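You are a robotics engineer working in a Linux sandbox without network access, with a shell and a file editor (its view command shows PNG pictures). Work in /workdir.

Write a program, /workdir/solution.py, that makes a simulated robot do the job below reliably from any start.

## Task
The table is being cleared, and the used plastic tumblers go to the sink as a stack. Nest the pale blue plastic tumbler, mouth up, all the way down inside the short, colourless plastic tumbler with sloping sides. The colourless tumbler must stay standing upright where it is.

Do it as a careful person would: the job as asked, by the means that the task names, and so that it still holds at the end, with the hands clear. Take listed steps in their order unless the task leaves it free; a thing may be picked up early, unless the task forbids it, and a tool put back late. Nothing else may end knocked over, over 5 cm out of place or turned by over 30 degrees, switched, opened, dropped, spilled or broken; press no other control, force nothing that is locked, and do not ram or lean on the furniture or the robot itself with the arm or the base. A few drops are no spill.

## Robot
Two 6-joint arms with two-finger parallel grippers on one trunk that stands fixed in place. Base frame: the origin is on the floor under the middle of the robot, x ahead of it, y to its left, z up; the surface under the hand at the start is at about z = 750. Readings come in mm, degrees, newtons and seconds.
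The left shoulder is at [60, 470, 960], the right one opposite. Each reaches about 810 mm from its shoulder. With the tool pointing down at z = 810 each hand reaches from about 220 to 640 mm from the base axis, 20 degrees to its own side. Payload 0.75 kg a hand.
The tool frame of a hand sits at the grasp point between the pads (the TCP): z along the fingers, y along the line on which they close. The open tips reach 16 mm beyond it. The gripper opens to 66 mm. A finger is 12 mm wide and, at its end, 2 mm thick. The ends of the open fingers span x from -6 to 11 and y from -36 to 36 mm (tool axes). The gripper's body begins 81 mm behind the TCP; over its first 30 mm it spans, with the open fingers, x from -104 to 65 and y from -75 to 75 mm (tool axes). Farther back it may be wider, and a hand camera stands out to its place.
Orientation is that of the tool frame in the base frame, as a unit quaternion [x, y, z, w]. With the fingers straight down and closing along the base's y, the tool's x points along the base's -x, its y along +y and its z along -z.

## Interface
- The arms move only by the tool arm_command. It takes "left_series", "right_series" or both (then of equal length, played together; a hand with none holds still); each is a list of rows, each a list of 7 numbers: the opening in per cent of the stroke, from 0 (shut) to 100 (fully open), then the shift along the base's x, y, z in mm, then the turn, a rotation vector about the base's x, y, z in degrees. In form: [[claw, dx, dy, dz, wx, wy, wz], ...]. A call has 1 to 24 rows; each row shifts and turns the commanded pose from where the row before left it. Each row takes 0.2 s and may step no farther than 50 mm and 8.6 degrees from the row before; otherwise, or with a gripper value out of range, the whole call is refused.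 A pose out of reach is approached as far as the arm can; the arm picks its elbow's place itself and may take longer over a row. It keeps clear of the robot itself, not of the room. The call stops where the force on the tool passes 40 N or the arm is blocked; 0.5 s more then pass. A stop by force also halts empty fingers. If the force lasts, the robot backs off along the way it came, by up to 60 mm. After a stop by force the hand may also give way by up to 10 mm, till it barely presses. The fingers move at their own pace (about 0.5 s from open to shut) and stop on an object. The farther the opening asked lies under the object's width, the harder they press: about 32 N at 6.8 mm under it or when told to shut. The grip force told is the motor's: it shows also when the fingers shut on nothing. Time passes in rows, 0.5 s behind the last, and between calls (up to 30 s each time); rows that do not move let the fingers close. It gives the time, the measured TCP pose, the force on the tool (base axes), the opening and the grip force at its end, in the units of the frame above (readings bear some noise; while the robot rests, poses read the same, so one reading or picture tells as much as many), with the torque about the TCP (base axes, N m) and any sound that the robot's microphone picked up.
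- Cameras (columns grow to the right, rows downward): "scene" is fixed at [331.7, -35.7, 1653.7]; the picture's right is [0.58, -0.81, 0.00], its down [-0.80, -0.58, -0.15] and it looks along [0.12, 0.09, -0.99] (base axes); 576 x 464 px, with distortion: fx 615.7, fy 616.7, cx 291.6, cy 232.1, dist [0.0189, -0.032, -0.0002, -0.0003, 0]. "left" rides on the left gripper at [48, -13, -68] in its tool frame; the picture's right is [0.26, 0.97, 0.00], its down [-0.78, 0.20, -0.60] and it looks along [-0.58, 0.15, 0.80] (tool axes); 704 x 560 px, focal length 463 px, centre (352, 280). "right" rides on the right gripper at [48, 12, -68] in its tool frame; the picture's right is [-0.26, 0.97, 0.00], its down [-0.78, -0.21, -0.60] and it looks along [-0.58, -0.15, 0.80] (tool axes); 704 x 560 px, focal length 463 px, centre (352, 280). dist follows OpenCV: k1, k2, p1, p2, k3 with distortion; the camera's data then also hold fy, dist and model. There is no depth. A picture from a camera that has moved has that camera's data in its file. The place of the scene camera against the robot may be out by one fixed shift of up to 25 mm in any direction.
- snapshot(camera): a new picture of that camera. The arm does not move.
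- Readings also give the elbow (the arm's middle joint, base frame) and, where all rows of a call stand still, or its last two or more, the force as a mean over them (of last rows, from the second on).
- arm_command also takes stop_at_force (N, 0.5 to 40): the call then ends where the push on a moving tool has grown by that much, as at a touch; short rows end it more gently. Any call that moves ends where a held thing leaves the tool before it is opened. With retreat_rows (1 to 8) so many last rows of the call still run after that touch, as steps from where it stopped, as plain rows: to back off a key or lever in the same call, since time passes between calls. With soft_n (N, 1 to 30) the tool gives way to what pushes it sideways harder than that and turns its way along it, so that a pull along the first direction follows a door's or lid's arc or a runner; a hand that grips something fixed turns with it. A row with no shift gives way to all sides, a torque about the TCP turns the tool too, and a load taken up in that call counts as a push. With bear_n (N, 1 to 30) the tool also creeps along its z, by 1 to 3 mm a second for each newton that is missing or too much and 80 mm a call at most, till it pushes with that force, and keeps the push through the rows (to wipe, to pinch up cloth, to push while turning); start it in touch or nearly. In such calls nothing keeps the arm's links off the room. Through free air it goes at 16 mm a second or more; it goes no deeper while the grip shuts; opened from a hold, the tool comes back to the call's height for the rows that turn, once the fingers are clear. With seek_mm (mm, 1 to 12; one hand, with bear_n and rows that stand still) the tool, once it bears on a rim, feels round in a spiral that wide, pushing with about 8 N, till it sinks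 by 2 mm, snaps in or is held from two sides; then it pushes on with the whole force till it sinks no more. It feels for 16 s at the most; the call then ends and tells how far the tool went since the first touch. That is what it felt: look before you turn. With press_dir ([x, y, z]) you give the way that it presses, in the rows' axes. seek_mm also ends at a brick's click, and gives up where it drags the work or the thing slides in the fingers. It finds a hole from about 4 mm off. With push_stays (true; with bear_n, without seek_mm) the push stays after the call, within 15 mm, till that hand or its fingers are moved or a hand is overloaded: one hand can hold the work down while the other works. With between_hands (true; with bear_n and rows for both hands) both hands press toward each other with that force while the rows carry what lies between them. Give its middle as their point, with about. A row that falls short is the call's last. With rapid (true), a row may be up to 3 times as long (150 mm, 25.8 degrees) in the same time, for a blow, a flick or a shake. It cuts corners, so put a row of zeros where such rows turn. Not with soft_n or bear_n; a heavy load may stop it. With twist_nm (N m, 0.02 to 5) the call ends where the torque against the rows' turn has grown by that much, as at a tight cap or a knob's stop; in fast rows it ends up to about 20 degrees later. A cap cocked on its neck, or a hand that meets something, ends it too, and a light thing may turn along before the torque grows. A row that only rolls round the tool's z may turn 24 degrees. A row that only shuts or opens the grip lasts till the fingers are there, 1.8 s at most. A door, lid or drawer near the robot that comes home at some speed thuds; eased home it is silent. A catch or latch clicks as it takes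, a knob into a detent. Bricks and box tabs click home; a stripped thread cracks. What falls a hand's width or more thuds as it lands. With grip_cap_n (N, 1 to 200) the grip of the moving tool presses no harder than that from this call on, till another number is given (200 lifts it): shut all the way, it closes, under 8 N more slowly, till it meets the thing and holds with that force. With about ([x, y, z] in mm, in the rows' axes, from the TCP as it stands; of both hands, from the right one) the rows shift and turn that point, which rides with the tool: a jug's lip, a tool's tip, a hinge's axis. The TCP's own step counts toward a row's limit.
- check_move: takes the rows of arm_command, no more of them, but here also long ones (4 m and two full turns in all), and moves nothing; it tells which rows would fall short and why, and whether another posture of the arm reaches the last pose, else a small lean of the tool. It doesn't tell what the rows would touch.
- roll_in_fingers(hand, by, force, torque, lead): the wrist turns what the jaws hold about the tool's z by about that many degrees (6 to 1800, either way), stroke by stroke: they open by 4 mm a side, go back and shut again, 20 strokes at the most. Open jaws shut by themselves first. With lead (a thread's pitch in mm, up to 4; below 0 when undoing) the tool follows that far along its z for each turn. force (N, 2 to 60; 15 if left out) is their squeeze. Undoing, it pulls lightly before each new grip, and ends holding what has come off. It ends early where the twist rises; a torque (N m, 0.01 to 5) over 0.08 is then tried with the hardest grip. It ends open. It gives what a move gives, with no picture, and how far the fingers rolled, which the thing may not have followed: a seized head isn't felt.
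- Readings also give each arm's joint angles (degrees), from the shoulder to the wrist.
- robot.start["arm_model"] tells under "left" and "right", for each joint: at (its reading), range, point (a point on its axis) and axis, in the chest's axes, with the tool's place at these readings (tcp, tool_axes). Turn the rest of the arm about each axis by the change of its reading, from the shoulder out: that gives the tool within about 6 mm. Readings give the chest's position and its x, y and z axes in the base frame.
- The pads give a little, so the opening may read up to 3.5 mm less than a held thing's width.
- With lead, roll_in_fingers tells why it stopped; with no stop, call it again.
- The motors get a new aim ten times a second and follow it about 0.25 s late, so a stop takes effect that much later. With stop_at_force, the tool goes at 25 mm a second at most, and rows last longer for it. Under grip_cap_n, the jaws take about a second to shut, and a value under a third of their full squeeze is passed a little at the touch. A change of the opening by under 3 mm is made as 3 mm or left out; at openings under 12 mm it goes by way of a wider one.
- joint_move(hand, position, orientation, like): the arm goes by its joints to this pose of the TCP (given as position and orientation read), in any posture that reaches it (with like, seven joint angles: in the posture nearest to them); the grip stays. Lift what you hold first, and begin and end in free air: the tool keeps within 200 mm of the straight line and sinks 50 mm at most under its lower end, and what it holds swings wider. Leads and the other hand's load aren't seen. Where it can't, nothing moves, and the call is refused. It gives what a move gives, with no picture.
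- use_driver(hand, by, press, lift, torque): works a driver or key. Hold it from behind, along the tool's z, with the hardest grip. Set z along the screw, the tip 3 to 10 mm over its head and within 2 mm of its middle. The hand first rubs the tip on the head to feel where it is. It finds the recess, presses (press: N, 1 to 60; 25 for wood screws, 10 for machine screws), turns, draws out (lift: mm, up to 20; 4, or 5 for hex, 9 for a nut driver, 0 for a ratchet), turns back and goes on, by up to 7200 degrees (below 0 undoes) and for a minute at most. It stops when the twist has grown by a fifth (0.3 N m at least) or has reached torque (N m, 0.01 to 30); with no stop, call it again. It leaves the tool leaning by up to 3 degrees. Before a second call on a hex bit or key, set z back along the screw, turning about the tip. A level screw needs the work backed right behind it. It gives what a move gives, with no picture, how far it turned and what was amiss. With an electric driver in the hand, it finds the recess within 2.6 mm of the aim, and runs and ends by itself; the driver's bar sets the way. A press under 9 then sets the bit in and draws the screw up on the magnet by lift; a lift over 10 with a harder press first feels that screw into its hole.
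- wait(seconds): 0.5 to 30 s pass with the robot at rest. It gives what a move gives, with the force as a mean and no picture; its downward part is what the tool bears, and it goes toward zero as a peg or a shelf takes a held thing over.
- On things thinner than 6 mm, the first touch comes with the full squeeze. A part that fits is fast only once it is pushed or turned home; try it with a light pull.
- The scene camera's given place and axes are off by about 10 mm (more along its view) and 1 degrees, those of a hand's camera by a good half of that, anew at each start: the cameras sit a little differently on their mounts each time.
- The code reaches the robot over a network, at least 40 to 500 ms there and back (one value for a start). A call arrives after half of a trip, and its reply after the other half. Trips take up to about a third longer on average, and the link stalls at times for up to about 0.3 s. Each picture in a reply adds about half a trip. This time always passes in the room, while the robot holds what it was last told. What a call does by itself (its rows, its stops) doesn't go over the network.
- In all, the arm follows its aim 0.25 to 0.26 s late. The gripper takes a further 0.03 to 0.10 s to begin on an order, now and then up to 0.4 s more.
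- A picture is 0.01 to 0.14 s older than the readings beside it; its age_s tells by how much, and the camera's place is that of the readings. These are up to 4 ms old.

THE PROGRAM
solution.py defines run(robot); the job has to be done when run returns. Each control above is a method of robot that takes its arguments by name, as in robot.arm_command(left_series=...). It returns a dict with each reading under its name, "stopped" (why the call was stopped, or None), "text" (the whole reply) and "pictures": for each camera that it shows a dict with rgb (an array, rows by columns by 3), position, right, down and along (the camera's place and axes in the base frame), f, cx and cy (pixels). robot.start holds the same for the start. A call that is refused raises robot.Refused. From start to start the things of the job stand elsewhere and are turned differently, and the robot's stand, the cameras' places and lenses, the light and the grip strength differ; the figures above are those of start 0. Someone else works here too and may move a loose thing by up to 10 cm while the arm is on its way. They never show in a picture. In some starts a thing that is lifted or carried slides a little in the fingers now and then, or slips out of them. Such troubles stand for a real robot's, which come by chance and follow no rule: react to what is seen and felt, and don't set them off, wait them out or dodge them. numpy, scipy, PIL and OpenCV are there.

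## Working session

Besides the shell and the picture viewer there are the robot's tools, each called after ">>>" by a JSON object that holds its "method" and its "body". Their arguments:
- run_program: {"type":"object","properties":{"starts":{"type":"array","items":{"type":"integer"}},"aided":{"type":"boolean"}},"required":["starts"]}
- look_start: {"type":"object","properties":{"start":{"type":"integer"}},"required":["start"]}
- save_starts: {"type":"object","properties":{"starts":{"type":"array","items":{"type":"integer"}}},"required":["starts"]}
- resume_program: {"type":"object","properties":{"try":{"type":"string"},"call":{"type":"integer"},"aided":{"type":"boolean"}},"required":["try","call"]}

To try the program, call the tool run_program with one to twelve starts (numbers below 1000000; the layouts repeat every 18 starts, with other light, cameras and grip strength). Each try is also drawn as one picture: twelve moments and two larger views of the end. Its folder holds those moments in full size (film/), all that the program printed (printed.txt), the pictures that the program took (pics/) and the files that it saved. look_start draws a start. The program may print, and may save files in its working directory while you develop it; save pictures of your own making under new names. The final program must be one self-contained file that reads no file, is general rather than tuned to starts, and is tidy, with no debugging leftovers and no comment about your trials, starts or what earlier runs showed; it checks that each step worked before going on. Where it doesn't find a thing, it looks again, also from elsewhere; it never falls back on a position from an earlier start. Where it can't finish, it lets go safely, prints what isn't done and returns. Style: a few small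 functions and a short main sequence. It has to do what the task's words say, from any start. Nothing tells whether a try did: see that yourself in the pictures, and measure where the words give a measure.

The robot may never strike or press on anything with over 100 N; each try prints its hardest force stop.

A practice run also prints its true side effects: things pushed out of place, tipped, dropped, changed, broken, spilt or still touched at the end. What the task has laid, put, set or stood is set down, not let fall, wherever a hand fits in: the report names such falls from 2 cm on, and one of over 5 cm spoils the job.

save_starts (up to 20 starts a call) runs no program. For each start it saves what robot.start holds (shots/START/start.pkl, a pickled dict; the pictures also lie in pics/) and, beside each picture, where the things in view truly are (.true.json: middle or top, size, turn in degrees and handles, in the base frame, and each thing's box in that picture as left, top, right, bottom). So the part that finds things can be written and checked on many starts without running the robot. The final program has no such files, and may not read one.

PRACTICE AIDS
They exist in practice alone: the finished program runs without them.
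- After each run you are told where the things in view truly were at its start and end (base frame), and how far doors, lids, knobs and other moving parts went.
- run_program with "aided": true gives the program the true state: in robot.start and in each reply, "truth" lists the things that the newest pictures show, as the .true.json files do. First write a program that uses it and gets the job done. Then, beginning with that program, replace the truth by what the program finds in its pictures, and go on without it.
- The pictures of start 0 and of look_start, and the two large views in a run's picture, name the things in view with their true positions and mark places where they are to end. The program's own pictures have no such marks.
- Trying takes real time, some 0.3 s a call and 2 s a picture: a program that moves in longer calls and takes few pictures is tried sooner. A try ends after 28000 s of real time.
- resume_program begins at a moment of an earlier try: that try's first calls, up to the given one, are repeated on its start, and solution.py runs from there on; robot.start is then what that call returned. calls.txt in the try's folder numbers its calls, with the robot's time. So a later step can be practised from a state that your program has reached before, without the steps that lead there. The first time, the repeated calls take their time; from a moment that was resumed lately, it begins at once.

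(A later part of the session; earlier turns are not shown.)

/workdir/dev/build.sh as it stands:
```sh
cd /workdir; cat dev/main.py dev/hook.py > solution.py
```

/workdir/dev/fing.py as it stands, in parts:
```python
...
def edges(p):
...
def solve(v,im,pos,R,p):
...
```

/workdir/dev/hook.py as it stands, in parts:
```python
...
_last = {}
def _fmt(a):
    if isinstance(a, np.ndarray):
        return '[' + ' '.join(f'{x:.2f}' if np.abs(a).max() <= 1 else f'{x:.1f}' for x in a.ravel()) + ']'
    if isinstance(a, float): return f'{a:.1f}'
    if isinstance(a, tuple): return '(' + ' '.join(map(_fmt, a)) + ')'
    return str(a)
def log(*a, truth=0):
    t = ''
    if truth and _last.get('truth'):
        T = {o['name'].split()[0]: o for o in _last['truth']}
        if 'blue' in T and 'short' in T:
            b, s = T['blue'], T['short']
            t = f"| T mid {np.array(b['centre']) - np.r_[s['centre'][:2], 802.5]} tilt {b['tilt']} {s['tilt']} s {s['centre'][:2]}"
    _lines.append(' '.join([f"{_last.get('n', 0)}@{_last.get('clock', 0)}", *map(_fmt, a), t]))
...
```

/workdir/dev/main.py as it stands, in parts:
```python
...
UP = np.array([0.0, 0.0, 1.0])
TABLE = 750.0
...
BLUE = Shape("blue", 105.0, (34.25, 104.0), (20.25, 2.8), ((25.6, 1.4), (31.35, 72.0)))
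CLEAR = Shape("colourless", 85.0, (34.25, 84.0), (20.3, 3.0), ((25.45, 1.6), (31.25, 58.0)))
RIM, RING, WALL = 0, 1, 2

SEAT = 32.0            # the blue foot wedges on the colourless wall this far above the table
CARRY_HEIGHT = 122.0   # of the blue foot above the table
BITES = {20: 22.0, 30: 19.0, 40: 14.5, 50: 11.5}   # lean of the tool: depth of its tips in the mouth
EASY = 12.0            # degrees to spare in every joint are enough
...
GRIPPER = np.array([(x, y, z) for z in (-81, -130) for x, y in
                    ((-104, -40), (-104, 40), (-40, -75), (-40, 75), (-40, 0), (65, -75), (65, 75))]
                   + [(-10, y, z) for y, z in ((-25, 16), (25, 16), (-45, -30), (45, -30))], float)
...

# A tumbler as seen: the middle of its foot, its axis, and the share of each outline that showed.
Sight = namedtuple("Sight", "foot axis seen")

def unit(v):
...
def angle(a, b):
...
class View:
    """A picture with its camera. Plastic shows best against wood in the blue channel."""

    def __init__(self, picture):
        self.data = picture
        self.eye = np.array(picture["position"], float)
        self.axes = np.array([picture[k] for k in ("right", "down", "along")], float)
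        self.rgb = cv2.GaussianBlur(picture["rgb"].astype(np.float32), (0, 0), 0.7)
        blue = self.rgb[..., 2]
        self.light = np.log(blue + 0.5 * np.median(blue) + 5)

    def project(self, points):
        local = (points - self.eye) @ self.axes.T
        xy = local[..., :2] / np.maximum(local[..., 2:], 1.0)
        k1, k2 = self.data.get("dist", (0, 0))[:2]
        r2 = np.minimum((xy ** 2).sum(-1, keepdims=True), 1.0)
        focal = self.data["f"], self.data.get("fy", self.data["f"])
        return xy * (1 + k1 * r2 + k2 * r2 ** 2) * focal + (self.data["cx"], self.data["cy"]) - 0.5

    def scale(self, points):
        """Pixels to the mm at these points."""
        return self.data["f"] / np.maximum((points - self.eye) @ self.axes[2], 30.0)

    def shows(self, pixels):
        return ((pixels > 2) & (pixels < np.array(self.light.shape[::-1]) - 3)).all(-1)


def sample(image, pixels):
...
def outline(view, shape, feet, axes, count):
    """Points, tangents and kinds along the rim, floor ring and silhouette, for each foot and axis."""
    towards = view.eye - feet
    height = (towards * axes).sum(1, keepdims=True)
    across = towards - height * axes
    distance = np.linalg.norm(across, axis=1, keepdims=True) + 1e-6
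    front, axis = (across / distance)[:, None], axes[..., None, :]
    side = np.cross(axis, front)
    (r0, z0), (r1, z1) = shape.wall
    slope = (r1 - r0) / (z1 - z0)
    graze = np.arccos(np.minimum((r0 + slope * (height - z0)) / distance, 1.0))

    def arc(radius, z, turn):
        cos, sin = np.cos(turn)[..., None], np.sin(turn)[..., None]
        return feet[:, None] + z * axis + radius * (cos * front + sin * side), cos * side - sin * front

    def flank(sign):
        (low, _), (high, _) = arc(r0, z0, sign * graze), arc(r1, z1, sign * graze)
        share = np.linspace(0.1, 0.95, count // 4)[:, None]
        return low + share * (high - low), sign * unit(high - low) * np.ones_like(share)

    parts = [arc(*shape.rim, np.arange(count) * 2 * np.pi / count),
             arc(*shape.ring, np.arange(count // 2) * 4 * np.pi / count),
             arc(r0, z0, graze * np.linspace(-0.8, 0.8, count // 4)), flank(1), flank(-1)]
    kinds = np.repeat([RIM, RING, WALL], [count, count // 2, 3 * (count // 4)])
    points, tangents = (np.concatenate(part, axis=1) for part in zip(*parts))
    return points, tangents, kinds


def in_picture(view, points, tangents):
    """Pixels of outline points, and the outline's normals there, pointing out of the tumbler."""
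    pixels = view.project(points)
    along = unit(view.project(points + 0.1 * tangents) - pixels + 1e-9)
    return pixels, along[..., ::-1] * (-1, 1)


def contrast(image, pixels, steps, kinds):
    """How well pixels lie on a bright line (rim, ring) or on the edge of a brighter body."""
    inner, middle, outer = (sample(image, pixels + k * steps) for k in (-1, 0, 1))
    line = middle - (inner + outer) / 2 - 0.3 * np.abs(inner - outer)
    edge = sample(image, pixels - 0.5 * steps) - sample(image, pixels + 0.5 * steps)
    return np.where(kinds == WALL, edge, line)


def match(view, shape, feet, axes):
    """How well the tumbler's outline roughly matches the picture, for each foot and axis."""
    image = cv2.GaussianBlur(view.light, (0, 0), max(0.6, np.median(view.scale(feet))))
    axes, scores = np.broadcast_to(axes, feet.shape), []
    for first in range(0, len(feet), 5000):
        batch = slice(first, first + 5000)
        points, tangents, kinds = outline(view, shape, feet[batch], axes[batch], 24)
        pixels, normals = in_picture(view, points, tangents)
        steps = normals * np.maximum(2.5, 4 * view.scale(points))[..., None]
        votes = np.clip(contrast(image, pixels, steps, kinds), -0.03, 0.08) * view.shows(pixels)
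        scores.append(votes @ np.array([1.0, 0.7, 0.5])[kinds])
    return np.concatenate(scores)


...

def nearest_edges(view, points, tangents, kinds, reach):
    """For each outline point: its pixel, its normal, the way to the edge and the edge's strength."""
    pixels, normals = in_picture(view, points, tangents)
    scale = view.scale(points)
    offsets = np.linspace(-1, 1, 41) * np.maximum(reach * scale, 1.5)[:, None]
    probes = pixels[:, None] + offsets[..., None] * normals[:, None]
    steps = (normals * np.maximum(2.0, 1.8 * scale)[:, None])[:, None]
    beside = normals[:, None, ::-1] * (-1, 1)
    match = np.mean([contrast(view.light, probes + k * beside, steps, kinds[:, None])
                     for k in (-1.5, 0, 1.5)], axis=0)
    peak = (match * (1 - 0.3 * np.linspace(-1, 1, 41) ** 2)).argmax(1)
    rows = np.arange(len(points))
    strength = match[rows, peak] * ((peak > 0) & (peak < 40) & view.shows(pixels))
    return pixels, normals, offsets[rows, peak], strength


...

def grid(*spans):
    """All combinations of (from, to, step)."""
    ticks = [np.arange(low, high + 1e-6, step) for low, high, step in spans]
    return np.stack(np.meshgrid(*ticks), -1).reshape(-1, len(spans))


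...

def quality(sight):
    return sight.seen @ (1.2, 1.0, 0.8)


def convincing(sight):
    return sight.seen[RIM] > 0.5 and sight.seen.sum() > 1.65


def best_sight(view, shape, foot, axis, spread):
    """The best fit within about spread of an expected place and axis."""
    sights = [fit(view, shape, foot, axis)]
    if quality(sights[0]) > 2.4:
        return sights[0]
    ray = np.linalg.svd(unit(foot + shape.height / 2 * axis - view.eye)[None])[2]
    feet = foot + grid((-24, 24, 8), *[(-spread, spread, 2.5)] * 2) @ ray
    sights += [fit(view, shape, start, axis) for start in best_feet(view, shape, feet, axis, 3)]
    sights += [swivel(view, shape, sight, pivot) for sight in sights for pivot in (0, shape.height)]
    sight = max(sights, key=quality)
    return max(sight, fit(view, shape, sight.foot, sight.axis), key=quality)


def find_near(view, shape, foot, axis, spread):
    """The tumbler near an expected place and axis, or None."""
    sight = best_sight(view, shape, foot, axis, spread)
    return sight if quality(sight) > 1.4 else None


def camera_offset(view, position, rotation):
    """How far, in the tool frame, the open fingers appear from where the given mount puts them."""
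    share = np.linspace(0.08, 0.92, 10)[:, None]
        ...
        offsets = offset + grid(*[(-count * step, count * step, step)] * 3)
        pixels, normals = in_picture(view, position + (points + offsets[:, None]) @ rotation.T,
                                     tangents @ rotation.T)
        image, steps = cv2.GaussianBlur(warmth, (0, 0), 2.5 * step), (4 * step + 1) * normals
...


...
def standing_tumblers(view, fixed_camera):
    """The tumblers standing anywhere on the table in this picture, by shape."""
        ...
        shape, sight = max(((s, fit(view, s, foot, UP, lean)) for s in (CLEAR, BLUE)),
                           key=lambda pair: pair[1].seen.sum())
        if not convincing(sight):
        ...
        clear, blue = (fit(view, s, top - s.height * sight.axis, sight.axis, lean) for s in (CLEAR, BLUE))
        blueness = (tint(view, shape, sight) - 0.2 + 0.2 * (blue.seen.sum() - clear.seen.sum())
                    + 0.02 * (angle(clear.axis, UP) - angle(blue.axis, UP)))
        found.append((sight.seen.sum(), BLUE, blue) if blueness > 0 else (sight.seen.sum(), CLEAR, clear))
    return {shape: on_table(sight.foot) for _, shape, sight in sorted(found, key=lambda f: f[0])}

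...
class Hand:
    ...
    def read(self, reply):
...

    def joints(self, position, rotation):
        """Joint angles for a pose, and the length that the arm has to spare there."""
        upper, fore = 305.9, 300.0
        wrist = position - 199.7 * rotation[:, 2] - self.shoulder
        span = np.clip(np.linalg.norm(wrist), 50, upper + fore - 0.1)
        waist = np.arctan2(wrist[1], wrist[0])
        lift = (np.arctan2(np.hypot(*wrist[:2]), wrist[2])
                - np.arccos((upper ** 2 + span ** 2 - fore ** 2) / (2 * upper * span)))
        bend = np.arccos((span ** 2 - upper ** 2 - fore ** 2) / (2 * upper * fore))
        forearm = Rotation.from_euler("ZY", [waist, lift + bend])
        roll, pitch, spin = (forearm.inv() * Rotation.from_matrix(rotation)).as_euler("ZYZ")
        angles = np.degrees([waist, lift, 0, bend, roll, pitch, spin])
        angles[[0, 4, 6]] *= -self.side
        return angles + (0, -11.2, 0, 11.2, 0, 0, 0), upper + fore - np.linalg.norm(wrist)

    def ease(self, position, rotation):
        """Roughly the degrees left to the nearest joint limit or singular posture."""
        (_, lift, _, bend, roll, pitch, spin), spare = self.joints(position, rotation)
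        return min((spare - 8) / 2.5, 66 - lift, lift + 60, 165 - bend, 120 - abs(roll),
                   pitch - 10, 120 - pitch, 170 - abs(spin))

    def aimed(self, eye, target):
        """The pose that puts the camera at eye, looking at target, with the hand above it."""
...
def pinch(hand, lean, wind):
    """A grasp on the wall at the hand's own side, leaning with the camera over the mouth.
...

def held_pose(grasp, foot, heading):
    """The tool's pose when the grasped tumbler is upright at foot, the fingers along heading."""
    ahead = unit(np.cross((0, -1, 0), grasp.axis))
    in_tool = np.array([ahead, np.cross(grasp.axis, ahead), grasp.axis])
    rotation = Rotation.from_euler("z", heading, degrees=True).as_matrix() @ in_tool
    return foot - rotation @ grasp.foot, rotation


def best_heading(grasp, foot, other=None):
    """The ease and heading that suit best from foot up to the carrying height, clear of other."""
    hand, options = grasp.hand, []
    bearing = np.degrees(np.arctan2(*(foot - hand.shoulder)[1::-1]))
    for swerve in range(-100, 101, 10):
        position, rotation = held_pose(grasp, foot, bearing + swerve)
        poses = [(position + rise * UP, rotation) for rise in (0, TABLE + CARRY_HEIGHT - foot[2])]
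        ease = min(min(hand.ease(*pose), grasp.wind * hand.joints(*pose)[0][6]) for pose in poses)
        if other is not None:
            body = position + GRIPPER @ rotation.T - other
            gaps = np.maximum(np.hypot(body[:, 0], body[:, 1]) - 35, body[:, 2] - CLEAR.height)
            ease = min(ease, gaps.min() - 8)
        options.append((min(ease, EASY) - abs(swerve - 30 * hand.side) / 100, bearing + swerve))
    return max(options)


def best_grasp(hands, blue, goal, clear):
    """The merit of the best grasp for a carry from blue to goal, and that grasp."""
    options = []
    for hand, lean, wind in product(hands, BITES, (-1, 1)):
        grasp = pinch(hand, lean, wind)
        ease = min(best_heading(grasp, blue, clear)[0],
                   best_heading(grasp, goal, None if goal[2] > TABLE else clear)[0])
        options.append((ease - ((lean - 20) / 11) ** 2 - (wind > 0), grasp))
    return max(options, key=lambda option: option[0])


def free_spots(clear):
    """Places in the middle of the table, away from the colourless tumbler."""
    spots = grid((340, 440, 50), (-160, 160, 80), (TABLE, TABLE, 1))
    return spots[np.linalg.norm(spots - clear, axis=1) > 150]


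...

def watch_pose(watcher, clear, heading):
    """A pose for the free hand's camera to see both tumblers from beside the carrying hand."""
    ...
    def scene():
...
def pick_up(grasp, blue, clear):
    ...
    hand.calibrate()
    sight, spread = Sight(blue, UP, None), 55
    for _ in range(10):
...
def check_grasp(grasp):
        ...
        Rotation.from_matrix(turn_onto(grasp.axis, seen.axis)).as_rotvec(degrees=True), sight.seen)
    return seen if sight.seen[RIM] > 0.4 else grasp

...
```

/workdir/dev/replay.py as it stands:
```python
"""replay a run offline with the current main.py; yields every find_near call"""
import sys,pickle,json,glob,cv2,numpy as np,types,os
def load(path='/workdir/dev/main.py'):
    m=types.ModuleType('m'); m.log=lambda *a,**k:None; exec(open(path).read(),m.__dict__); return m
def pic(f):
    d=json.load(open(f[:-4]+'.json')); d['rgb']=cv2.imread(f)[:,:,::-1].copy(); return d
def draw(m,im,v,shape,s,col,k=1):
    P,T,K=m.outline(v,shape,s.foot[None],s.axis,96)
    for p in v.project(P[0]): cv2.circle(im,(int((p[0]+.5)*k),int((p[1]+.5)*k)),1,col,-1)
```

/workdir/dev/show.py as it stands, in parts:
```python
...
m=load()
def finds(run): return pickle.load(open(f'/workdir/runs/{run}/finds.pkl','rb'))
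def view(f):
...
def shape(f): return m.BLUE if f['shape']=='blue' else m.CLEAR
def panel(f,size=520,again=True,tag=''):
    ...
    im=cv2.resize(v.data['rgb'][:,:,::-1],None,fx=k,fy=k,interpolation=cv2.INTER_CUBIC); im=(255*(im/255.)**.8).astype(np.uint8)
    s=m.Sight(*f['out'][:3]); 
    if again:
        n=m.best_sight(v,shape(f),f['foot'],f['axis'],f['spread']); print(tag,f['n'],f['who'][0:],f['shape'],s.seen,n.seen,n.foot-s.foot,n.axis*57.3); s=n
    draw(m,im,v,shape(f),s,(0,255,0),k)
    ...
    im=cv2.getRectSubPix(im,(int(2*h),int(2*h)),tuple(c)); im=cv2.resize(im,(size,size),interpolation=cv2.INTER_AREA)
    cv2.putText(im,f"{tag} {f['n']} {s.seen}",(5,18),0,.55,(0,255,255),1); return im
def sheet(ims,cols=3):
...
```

View /workdir/v/a.jpg

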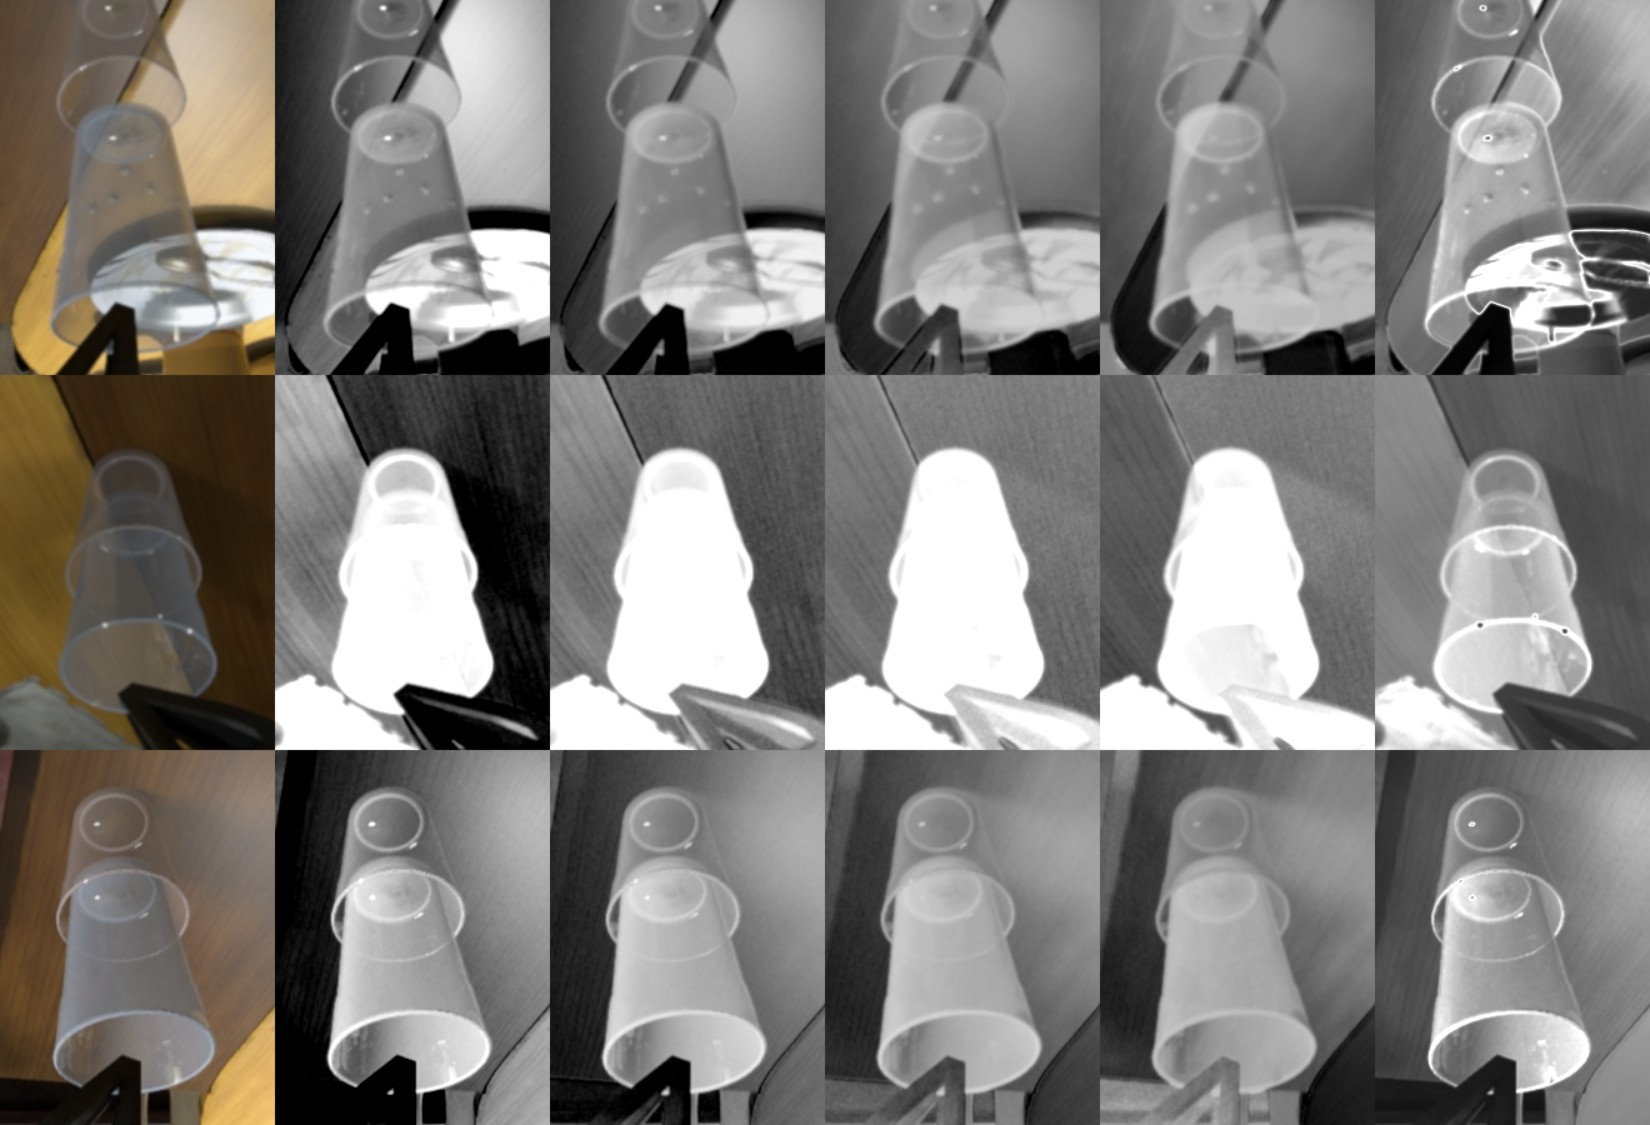

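```bash
cd /workdir && cp dev/main.py dev/main_v1.py && python3 - <<'E'
s=open('dev/main.py').read()
def rep(a,b):
    global s
    assert s.count(a)==1,(s.count(a),a); s=s.replace(a,b)
rep('''    """A picture with its camera. Plastic shows best against wood in the blue channel."""''',
'''    """A picture with its camera. Plastic is either brighter in blue or less red than what is behind it."""''')
rep('''        blue = self.rgb[..., 2]
        self.light = np.log(blue + 0.5 * np.median(blue) + 5)
''','''        red, _, blue = cv2.split(np.log(self.rgb + 0.5 * np.median(self.rgb[..., 2]) + 5))
        self.light = np.dstack([blue, CHROMA * (blue - red)])
''')
rep("np.array(self.light.shape[::-1]) - 3","np.array(self.rgb.shape[1::-1]) - 3")
rep("RIM, RING, WALL = 0, 1, 2\n","RIM, RING, WALL = 0, 1, 2\nCHROMA = 1.3\n")
rep('''    """Points, tangents and kinds along the rim, floor ring and silhouette, for each foot and axis."""''',
'''    """Points, steps to the next and kinds along the rim, floor ring and silhouette, for each foot and axis."""''')
rep('''        return feet[:, None] + z * axis + radius * (cos * front + sin * side), cos * side - sin * front
''','''        step = radius * np.ptp(turn, axis=-1, keepdims=True)[..., None] / turn.shape[-1]
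        return feet[:, None] + z * axis + radius * (cos * front + sin * side), step * (cos * side - sin * front)
''')
rep('''        return low + share * (high - low), sign * unit(high - low) * np.ones_like(share)
''','''        return low + share * (high - low), sign * np.sin(graze[..., None]) * (high - low) * np.gradient(share, axis=0)
''')
rep('''    """Pixels of outline points, and the outline's normals there, pointing out of the tumbler."""
    pixels = view.project(points)
    along = unit(view.project(points + 0.1 * tangents) - pixels + 1e-9)
    return pixels, along[..., ::-1] * (-1, 1)
''','''    """Pixels of outline points, the normals there, pointing out, and the length that each stands for."""
    pixels = view.project(points)
    along = (view.project(points + 0.05 * tangents) - pixels) / 0.05 + 1e-9
    lengths = np.linalg.norm(along, axis=-1)
    return pixels, along[..., ::-1] * (-1, 1) / lengths[..., None], lengths / view.scale(points)
''')
rep('''    return np.where(kinds == WALL, edge, line)
''','''    both = np.where(kinds[..., None] == WALL, edge, line)
    return np.maximum(both[..., 0], both[..., 1])
''')
rep('''        pixels, normals = in_picture(view, points, tangents)
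        steps = normals * np.maximum(2.5''','''        pixels, normals, lengths = in_picture(view, points, tangents)
        steps = normals * np.maximum(2.5''')
rep('''scores.append(votes @ np.array([1.0, 0.7, 0.5])[kinds])''','''scores.append((votes * lengths) @ np.array([1.0, 0.8, 0.6])[kinds])''')
a=s.index('def nearest_edges'); b=s.index('def grid')
s=s[:a]+'''def nearest_edges(view, pixels, normals, kinds, scale, reach):
    """For each outline pixel: the way along its normal to the edge, and the edge's strength."""
    offsets = np.linspace(-1, 1, 41) * np.maximum(reach * scale, 1.5)[:, None]
    probes = pixels[:, None] + offsets[..., None] * normals[:, None]
    steps = (normals * np.maximum(2.0, 1.8 * scale)[:, None])[:, None]
    beside = normals[:, None, ::-1] * (-1, 1)
    votes = np.mean([contrast(view.light, probes + k * beside, steps, kinds[:, None])
                     for k in (-1.5, 0, 1.5)], axis=0)
    peak = (votes * (1 - 0.3 * np.linspace(-1, 1, 41) ** 2)).argmax(1)
    rows = np.arange(len(pixels))
    return offsets[rows, peak], votes[rows, peak] * ((peak > 0) & (peak < 40) & view.shows(pixels))


def fit(view, shape, foot, axis, lean=6.0):
    """Refine a tumbler's place, and its axis by about lean degrees, on the picture's edges."""
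    first_axis = axis
    for reach in (6, 5, 4, 3, 2, 2, 1.5, 1.5):
        (points,), (tangents,), kinds = outline(view, shape, foot[None], axis, 96)
        pixels, normals, lengths = in_picture(view, points, tangents)
        scale = view.scale(points)
        way, strength = nearest_edges(view, pixels, normals, kinds, scale, reach)
        tilts = np.linalg.svd(axis[None])[2][1:]
        middle = foot + shape.height / 2 * axis
        motions = [*np.eye(3), *(np.radians(np.cross(t, points - middle)) for t in tilts)]
        slopes = np.array([((view.project(points + m) - pixels) * normals).sum(1) for m in motions]).T
        slack = np.maximum(0.5, max(0.15 * reach, SLACK) * scale)
        prior = np.array([20, 20, 20, lean, lean]) ** -2.0
        pull = np.r_[0, 0, 0, np.degrees(tilts @ np.cross(axis, first_axis))]
        step = np.zeros(5)
        for _ in range(6):
            miss = (way - slopes @ step) / slack
            weights = lengths / 2 * np.clip(strength / 0.08, 0, 1) / (1 + miss ** 2) ** 1.5 / slack ** 2
            step = np.linalg.solve((slopes.T * weights) @ slopes + np.diag(prior),
                                   (slopes.T * weights) @ way + prior * pull)
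        axis = Rotation.from_rotvec(step[3:] @ tilts, degrees=True).apply(axis)
        foot = middle + step[:3] - shape.height / 2 * axis
    good = (np.abs(miss) < 1.5) & (strength > 0.03)
    return Sight(foot, axis, np.average(good, weights=lengths), good[kinds == RIM].mean())


'''+s[b:]
rep("CHROMA = 1.3\n","CHROMA = 1.3\nSLACK = 0.4\n")
rep('''and the share of each outline that showed.
Sight = namedtuple("Sight", "foot axis seen")''','''and the shares of its outline and rim that showed.
Sight = namedtuple("Sight", "foot axis seen rim", defaults=(0.0, 0.0))''')
rep('''def quality(sight):
    return sight.seen @ (1.2, 1.0, 0.8)


def convincing(sight):
    return sight.seen[RIM] > 0.5 and sight.seen.sum() > 1.65
''','''def quality(sight):
    return sight.seen


def convincing(sight):
    return sight.rim > 0.5 and sight.seen > 0.55
''')
rep("quality(sights[0]) > 2.4","quality(sights[0]) > 0.8")
rep("quality(sight) > 1.4","quality(sight) > 0.5")
rep('''pixels, normals = in_picture(view, position + (points + offsets[:, None]) @ rotation.T,
                                     tangents''','''pixels, normals, _ = in_picture(view, position + (points + offsets[:, None]) @ rotation.T,
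                                        tangents''')
rep("key=lambda pair: pair[1].seen.sum())","key=lambda pair: pair[1].seen)")
rep("0.2 * (blue.seen.sum() - clear.seen.sum())","0.6 * (blue.seen - clear.seen)")
rep("found.append((sight.seen.sum(), BLUE, blue) if blueness > 0 else (sight.seen.sum(), CLEAR, clear))","found.append((sight.seen, BLUE, blue) if blueness > 0 else (sight.seen, CLEAR, clear))")
rep("Sight(blue, UP, None)","Sight(blue, UP)")
rep("sight.seen[RIM] > 0.4","sight.rim > 0.4")
open('dev/main.py','w').write(s)
h=open('dev/hook.py').read()
h=h.replace("if isinstance(a, float): return f'{a:.1f}'","if isinstance(a, (float, np.floating)): return f'{a:.1f}' if abs(a) > 1 else f'{a:.2f}'")
h=h.replace("T = {o['name'].split()[0]: o for o in _last['truth']}","T = {o['name'].split()[0]: o for o in _last['truth'] if 'tumbler' in o['name']}")
open('dev/hook.py','w').write(h)
h=open('dev/show.py').read()
h=h.replace("s=m.Sight(*f['out'][:3])","s=m.Sight(*f['out'])").replace("s.seen,n.seen,","np.round(s.seen,2),round(n.seen,2),round(n.rim,2),").replace("{s.seen}","{s.seen:.2f} {s.rim:.2f}")
open('dev/show.py','w').write(h)
E
cat > dev/ev.py <<'E'
import sys; sys.path.insert(0,'/workdir/dev')
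from show import *
from multiprocessing import Pool
cv2.setNumThreads(1)
def one(run):
    out=[]
    for i,f in enumerate(finds(run)):
        v=view(f); n=m.best_sight(v,shape(f),f['foot'],f['axis'],f['spread'])
        who=[w for w in f['who'] if w not in('run','attempt','find_near')]
        out.append((who[-1] if who else 'att',f['shape'],run,i,n.seen,n.rim,np.linalg.norm(n.foot-f['out'][0]),m.angle(n.axis,f['out'][1])))
    return out
if __name__=='__main__':
    for a in sys.argv[2:]: exec('m.'+a)
    runs=[os.path.basename(os.path.dirname(p)) for p in sorted(glob.glob(f'/workdir/runs/{sys.argv[1]}*/finds.pkl'))]
    R=sum(Pool(2).map(one,runs),[])
    for key in sorted({r[:2] for r in R}):
        S=sorted([r for r in R if r[:2]==key],key=lambda r:r[4])
        print(key,len(S),'median %.2f'%np.median([r[4] for r in S]),'worst',[f'{r[2]}:{r[3]} {r[4]:.2f}' for r in S[:4]])
        print('    changed',[f'{r[2]}:{r[3]} {r[4]:.2f} {r[6]:.0f}mm {r[7]:.0f}d' for r in S if r[6]>3 or r[7]>2][:8])
E
time python3 dev/ev.py 008; python3 dev/show.py 008_start0:-3,-2,-1 008_start9:-1 008_start4:5,6
```

```text
('att', 'colourless') 6 median 0.98 worst ['008_start0:14 0.71', '008_start8:7 0.93', '008_start2:7 0.98', '008_start11:6 0.98']
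    changed []
('check_grasp', 'blue') 16 median 0.55 worst ['008_start7:5 0.45', '008_start10:6 0.47', '008_start8:6 0.47', '008_start2:6 0.49']
    changed ['008_start7:5 0.45 15mm 8d', '008_start10:6 0.47 18mm 8d', '008_start8:6 0.47 7mm 1d', '008_start2:6 0.49 5mm 7d', '008_start10:5 0.50 23mm 7d', '008_start8:5 0.51 20mm 10d', '008_start4:5 0.52 16mm 9d', '008_start2:5 0.55 3mm 2d']
('lower_in', 'blue') 36 median 0.87 worst ['008_start11:17 0.74', '008_start2:20 0.75', '008_start7:18 0.77', '008_start0:15 0.77']
    changed []
('lower_in', 'colourless') 35 median 0.93 worst ['008_start0:16 0.76', '008_start11:18 0.81', '008_start2:21 0.82', '008_start8:23 0.83']
    changed []
('nested', 'blue') 5 median 0.82 worst ['008_start7:21 0.77', '008_start2:23 0.80', '008_start11:20 0.82', '008_start4:23 0.84']
    changed []
('nested', 'colourless') 5 median 0.82 worst ['008_start11:19 0.81', '008_start7:20 0.82', '008_start2:22 0.82', '008_start8:24 0.83']
    changed []
('pick_up', 'blue') 43 median 0.87 worst ['008_start0:3 0.79', '008_start8:4 0.79', '008_start4:3 0.80', '008_start8:2 0.80']
    changed ['008_start9:3 0.81 4mm 2d']
008_start0 48 ['attempt', 'lower_in', 'find_near'] blue [0.73 0.35 0.49] 0.77 0.86 [ 0.26 -0.47 -0.35] [ 2.75  0.73 57.23]
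008_start0 48 ['attempt', 'lower_in', 'find_near'] colourless [0.51 0.92 0.49] 0.76 0.82 [-0.05  0.94  1.04] [ 2.85  2.27 57.18]
008_start0 50 ['attempt', 'lower_in', 'find_near'] blue [0.41 0.19 0.47] 0.81 0.66 [-0.28 -0.5  -0.37] [ 3.59  1.6  57.16]
008_start9 10 ['attempt', 'pick_up', 'find_near'] blue [0.78 0.1  0.31] 0.81 0.83 [-2.58  2.38 -0.71] [-1.12  1.14 57.28]
008_start4 16 ['run', 'attempt', 'check_grasp'] blue [0.5  0.21 0.38] 0.52 0.72 [ 9.37 12.88  3.48] [ 1.62  3.04 57.2 ]
008_start4 20 ['run', 'attempt', 'check_grasp'] blue [0.22 0.17 0.89] 0.56 0.76 [ 19.47   0.5  -11.5 ] [-8.69 -1.85 56.61]
real	0m17.992s
user	0m32.241s
sys	0m0.946s
```

```bash
cd /workdir && cat dev/t6.py; cat > dev/sc.py <<'E'
"""whole-table detection on all saved starts"""
import sys; sys.path.insert(0,'/workdir/dev')
from show import *
from multiprocessing import Pool
import time
cv2.setNumThreads(1)
def one(d):
    st=pickle.load(open(d+'/start.pkl','rb')); v=m.View(st['pictures']['scene'])
    tj=json.load(open(glob.glob(d+'/pics/*scene.true.json')[0])); tj=tj if isinstance(tj,list) else tj.get('things',tj)
    T={o['name'].split()[0]:np.array(o['centre']) for o in tj if 'tumbler' in o['name']}
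    rec=[]; conv=m.convincing
    def c(s): rec.append(s); return conv(s)
    m.convincing=c; t=time.time(); F=m.standing_tumblers(v,True); t=time.time()-t; m.convincing=conv
    err=[np.linalg.norm((F[s]-T[n])[:2]) if s in F and n in T else -1 for s,n in((m.BLUE,'blue'),(m.CLEAR,'short'))]
    tr=[max([s.seen for s in rec if np.linalg.norm((s.foot-p)[:2])<45],default=0) for p in T.values()]
    fa=max([(s.seen,s.rim) for s in rec if min(np.linalg.norm((s.foot-p)[:2]) for p in T.values())>60],default=(0,0))
    return d,err,tr,fa,t
if __name__=='__main__':
    for a in sys.argv[1:]: exec('m.'+a)
    R=Pool(2).map(one,sorted(glob.glob('/workdir/shots/*')))
    print('bad',[(r[0],r[1]) for r in R if min(r[1])<0 or max(r[1])>45])
    print('true lowest',[(os.path.basename(r[0]),np.round(r[2],2)) for r in sorted(R,key=lambda r:min(r[2]))[:6]])
    print('false highest',[(os.path.basename(r[0]),np.round(r[3],2)) for r in sorted(R,key=lambda r:-r[3][0])[:6]])
    print('time',np.mean([r[4] for r in R]))
E
time python3 dev/sc.py
```

```text
import sys; sys.path.insert(0,'/workdir'); from solution import *
import json, solution
class R: pass
for i in range(18):
    r=R(); r.start=pickle.load(open(f'/workdir/shots/{i}/start.pkl','rb'))
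    T={o['name'].split()[0]:on_table(o['centre']) for o in json.load(open(f'/workdir/shots/{i}/pics/000_scene.true.json'))['things']}
    hands=Hand(r,'left'),Hand(r,'right'); t=time.time()
    b,c=T['blue'],T['short']; g,goal=plan(hands,b,c)
    h1,h2=best_heading(g,b,c),best_heading(g,goal); w=hands[g.hand is hands[0]]; wp=watch_pose(w,c,h2[1])
    print(i,g.hand.name,round(angle(g.axis,-UP)),g.wind,goal,np.array(h1),np.array(h2),g.hand.joints(*held_pose(g,b,h1[1]))[0][4:],g.hand.joints(*held_pose(g,goal,h2[1]))[0][4:],round(w.ease(*wp)),round(time.time()-t,1))
for h in hands: print(held_pose(pinch(h,40,-1),np.zeros(3),0))
bad []
true lowest [('22', array([0.97, 0.75])), ('37', array([1.  , 0.75])), ('57', array([0.8 , 0.97])), ('13', array([0.81, 0.91])), ('45', array([0.82, 0.98])), ('40', array([0.93, 0.83]))]
false highest [('14', array([0.63, 0.67])), ('31', array([0.58, 0.55])), ('24', array([0.55, 0.49])), ('3', array([0.53, 0.4 ])), ('9', array([0.52, 0.38])), ('4', array([0.5 , 0.35]))]
time 4.0374962749152346
real	2m9.376s
user	3m41.292s
sys	0m8.568s
```

```bash
cd /workdir && python3 - <<'E'
s=open('dev/main.py').read()
def rep(a,b):
    global s
    assert s.count(a)==1,(s.count(a),a); s=s.replace(a,b)
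rep("sight.rim > 0.5 and sight.seen > 0.55","sight.seen > 0.68")
a=s.index('    def joints(self'); b=s.index('    def aimed')
s=s[:a]+'''    def joints(self, position, rotation):
        """Joint angles for one pose or many, and the length that the arm has to spare there."""
        upper, fore = 305.9, 300.0
        x, y, z = (position - 199.7 * rotation[..., 2] - self.shoulder).T
        spare = upper + fore - np.sqrt(x ** 2 + y ** 2 + z ** 2)
        span, waist = np.clip(upper + fore - spare, 50, upper + fore - 0.1), np.arctan2(y, x)
        lift = np.arctan2(np.hypot(x, y), z) - np.arccos((upper ** 2 + span ** 2 - fore ** 2) / (2 * upper * span))
        bend = np.arccos((span ** 2 - upper ** 2 - fore ** 2) / (2 * upper * fore))
        forearm = Rotation.from_euler("ZY", np.stack([waist, lift + bend], -1))
        roll, pitch, spin = (forearm.inv() * Rotation.from_matrix(rotation)).as_euler("ZYZ").T
        angles = np.degrees(np.stack([waist, lift, 0 * lift, bend, roll, pitch, spin], -1))
        angles[..., [0, 4, 6]] *= -self.side
        return angles + (0, -11.2, 0, 11.2, 0, 0, 0), spare

    def ease(self, position, rotation, wind=None):
        """Roughly the degrees left to a joint limit or singular posture; wind is the last joint's sign."""
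        angles, spare = self.joints(position, rotation)
        _, lift, _, bend, roll, pitch, spin = angles.T
        return np.min([(spare - 8) / 2.5, 66 - lift, lift + 60, 165 - bend, 120 - abs(roll), pitch - 10,
                       120 - pitch, 170 - abs(spin), wind * spin if wind else 90 + 0 * spin], axis=0)

'''+s[b:]
a=s.index('def held_pose'); b=s.index('def watch_pose')
s=s[:a]+'''def held_pose(grasp, foot, heading):
    """The tool's pose when the grasped tumbler is upright at foot, the fingers along heading."""
    ahead = unit(np.cross((0, -1, 0), grasp.axis))
    in_tool = np.array([ahead, np.cross(grasp.axis, ahead), grasp.axis])
    rotation = Rotation.from_rotvec(np.multiply.outer(heading, UP), degrees=True).as_matrix() @ in_tool
    return foot - rotation @ grasp.foot, rotation


def best_heading(grasp, foot, other=None):
    """The ease and heading that suit best from foot up to the carrying height, clear of other."""
    hand, swerves = grasp.hand, np.arange(-100, 101, 10)
    headings = np.degrees(np.arctan2(*(foot - hand.shoulder)[1::-1])) + swerves
    positions, rotations = held_pose(grasp, foot, headings)
    ease = np.min([hand.ease(positions + rise * UP, rotations, grasp.wind)
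                   for rise in (0, TABLE + CARRY_HEIGHT - foot[2])], axis=0)
    if other is not None:
        x, y, z = (positions[..., None] + rotations @ GRIPPER.T - other[:, None]).swapaxes(0, 1)
        ease = np.minimum(ease, np.maximum(np.hypot(x, y) - 35, z - CLEAR.height).min(1) - 8)
    return max(zip(np.minimum(ease, EASY) - abs(swerves - 30 * hand.side) / 100, headings))


def best_grasp(hands, blue, goal, clear):
    """The merit of the best grasp for a carry from blue to goal, and that grasp."""
    options = []
    for hand, lean, wind in product(hands, BITES, (-1, 1)):
        grasp = pinch(hand, lean, wind)
        ease = min(best_heading(grasp, blue, clear)[0],
                   best_heading(grasp, goal, None if goal[2] > TABLE else clear)[0])
        options.append((ease - ((lean - 20) / 11) ** 2 - (wind > 0), grasp))
    return max(options, key=lambda option: option[0])


def free_spots(blue, clear):
    """Places between the two tumblers, which are sure to be on the table, with room around them."""
    shares = grid((0, 1, 0.5), (0, 1, 0.2), (0, 0, 1))
    spots = blue + shares * (clear - blue)
    return [spot for spot in spots if np.linalg.norm(spot - clear) > 115]


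def plan(hands, blue, clear):
    """A grasp and where to carry: to the seat, or to a spot from which the other hand goes on."""
    seat = clear + SEAT * UP
    merit, grasp = best_grasp(hands, blue, seat, clear)
    options = [(merit + 6, grasp, seat)]
    if merit < 4:
        for spot in free_spots(blue, clear):
            merit, grasp = best_grasp(hands, blue, spot, clear)
            options.append((min(merit, best_grasp(hands, spot, seat, clear)[0]), grasp, spot))
    log("plan", blue, clear, np.array([o[0] for o in options]))
    return max(options, key=lambda option: option[0])[1:]


'''+s[b:]
open('dev/main.py','w').write(s)
E
sh dev/build.sh; sed -i "s/for o in json.load(open(f'\/workdir\/shots\/{i}\/pics\/000_scene.true.json'))\['things'\]}/for o in json.load(open(f'\/workdir\/shots\/{i}\/pics\/000_scene.true.json'))['things'] if 'tumbler' in o['name']}/" dev/t6.py; echo "print('\n'.join(l for l in solution._lines if len(l)>75))" >> dev/t6.py; python3 dev/t6.py
```

```text
0 left 20 -1 [510.   79.4 750. ] [12.  -2.7] [ 12. -11.] [ -10.9   39.3 -142.3] [  -9.3   48.  -144.5] 13 0.3
1 left 20 -1 [355. -50. 782.] [ 12.  -12.2] [ 12.  -30.4] [ -12.5   33.5 -140.4] [  -8.7   52.7 -145.5] 50 0.0
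2 left 40 -1 [558.  10. 782.] [11.9 -3. ] [ 11.9 -12.7] [-71.8  28.7 -67.6] [ -29.1   40.  -128.5] 17 0.0
3 left 20 -1 [320. -45. 782.] [ 12.  -10.9] [ 12.  -33.2] [ -13.1   31.8 -139.7] [  -9.1   49.5 -144.9] 52 0.0
4 left 40 -1 [ 268. -171.  782.] [ 12.  -14.6] [ 12. -42.] [-57.   22.6 -95.9] [ -29.6   39.3 -127.8] 35 0.0
5 right 30 -1 [ 384. -155.  782.] [12.  24.8] [12.  14.2] [ -19.1   41.4 -136. ] [ -30.5   26.1 -121.9] 19 0.0
6 left 20 -1 [434.  26. 782.] [ 12.  -36.4] [ 12.  -19.9] [ -13.1   31.9 -139.7] [  -9.   50. -145.] 31 0.0
7 right 20 -1 [ 321. -245.  782.] [12.  28.2] [12.  10.8] [  -8.9   50.7 -145.1] [ -13.5   30.5 -139.3] 4 0.0
8 left 40 -1 [ 354. -140.  782.] [11.9  2.5] [ 12.  -34.3] [-78.2  28.6 -58.9] [ -29.2   39.9 -128.4] 48 0.0
9 right 30 -1 [ 280. -112.  782.] [12. 40.] [12.  28.4] [ -19.1   41.6 -136.1] [ -33.    24.5 -118.9] 46 0.0
10 left 30 -1 [419.   34.4 750. ] [12.  -7.8] [ 12.  -20.5] [ -20.4   38.6 -134.3] [ -25.    31.3 -128.6] 44 0.5
11 right 20 -1 [ 308. -131.  782.] [11.9 33. ] [12.  23.8] [  -8.8   51.5 -145.3] [ -12.3   34.  -140.6] 35 0.0
12 right 20 -1 [ 331. -129.  782.] [11.4 18.5] [12.  21.5] [  -8.8   51.8 -145.3] [ -12.   35. -141.] 31 0.0
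13 left 20 -1 [344.  -8. 782.] [12.   4.8] [ 12.  -29.3] [ -13.3   31.2 -139.4] [  -9.5   46.7 -144.3] 51 0.0
14 left 30 -1 [ 267. -141.  782.] [11.9 -7.9] [ 12.  -41.3] [-54.4  24.2 -83.6] [ -17.2   47.  -138.6] 38 0.0
15 left 40 -1 [465. -65. 782.] [11.9  0.6] [ 12.  -22.9] [-66.4  29.4 -74.5] [ -30.    38.9 -127.3] 38 0.0
16 left 20 -1 [383. -37. 782.] [12.  -9.3] [ 12.  -27.5] [  -9.1   49.1 -144.8] [  -8.6   53.3 -145.6] 49 0.0
17 right 40 -1 [ 396. -213.  782.] [12. 24.] [11.9 -2.6] [ -34.8   33.4 -121.4] [-65.3  30.8 -74.2] 3 0.0
(array([ -4.6,  32.4, 102.8]), array([[ 0.8,  0. ,  0.6],
       [ 0. , -1. , -0. ],
       [ 0.6,  0.1, -0.8]]))
(array([ -4.6, -32.4, 102.8]), array([[ 0.8,  0. ,  0.6],
       [-0. , -1. ,  0. ],
       [ 0.6, -0.1, -0.8]]))
0@0 plan [510.0 181.0 750.0] [543.0 -73.0 750.0] [4.4 -1.6 -1.6 -1.6 -1.6 -1.6 -1.6 4.5 0.7 -1.6] 
0@0 plan [550.0 90.0 750.0] [419.0 -188.0 750.0] [-2.3 -8.3 4.6 8.6 4.6 8.6 11.2 4.6 10.9 11.2 -4.5 4.6 -8.3 -8.3] 
```

```bash
cd /workdir && cat > /tmp/a.py <<'E'
import sys; sys.path.insert(0,'/workdir/dev')
from show import *
ims=[]
for i in (0,18,36,54,10,28,46,2,20,17,35,9):
    st=pickle.load(open(f'shots/{i}/start.pkl','rb')); v=m.View(st['pictures']['scene'])
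    F=m.standing_tumblers(v,True); blue,clear=F[m.BLUE],F[m.CLEAR]
    spots=m.grid((260,580,40),(-200,200,40),(750,750,1))
    patch=m.grid((-60,60,20),(-60,60,20),(0,0,1))
    def tones(c):
        return np.diff(np.log(m.sample(cv2.blur(v.rgb,(5,5)),v.project(c[:,None]+patch))+10),axis=-1)
    wood=np.median(tones((blue+clear)[None]/2)[0],axis=0)
    d=tones(spots)-wood
    e=np.abs(d).max((1,2))
    im=st['pictures']['scene']['rgb'][:,:,::-1].copy()
    for p,x in zip(v.project(spots),e): cv2.circle(im,tuple(p.astype(int)),3,(0,255,0) if x<.1 else (0,255,255) if x<.15 else (0,128,255) if x<.2 else (0,0,255),-1)
    cv2.putText(im,f'{i} {wood}',(5,18),0,.55,(0,255,255),1)
    ims.append(cv2.resize(im,(432,348)))
sheet(ims,4)
E
python3 /tmp/a.py
```

```text
(no output)
```

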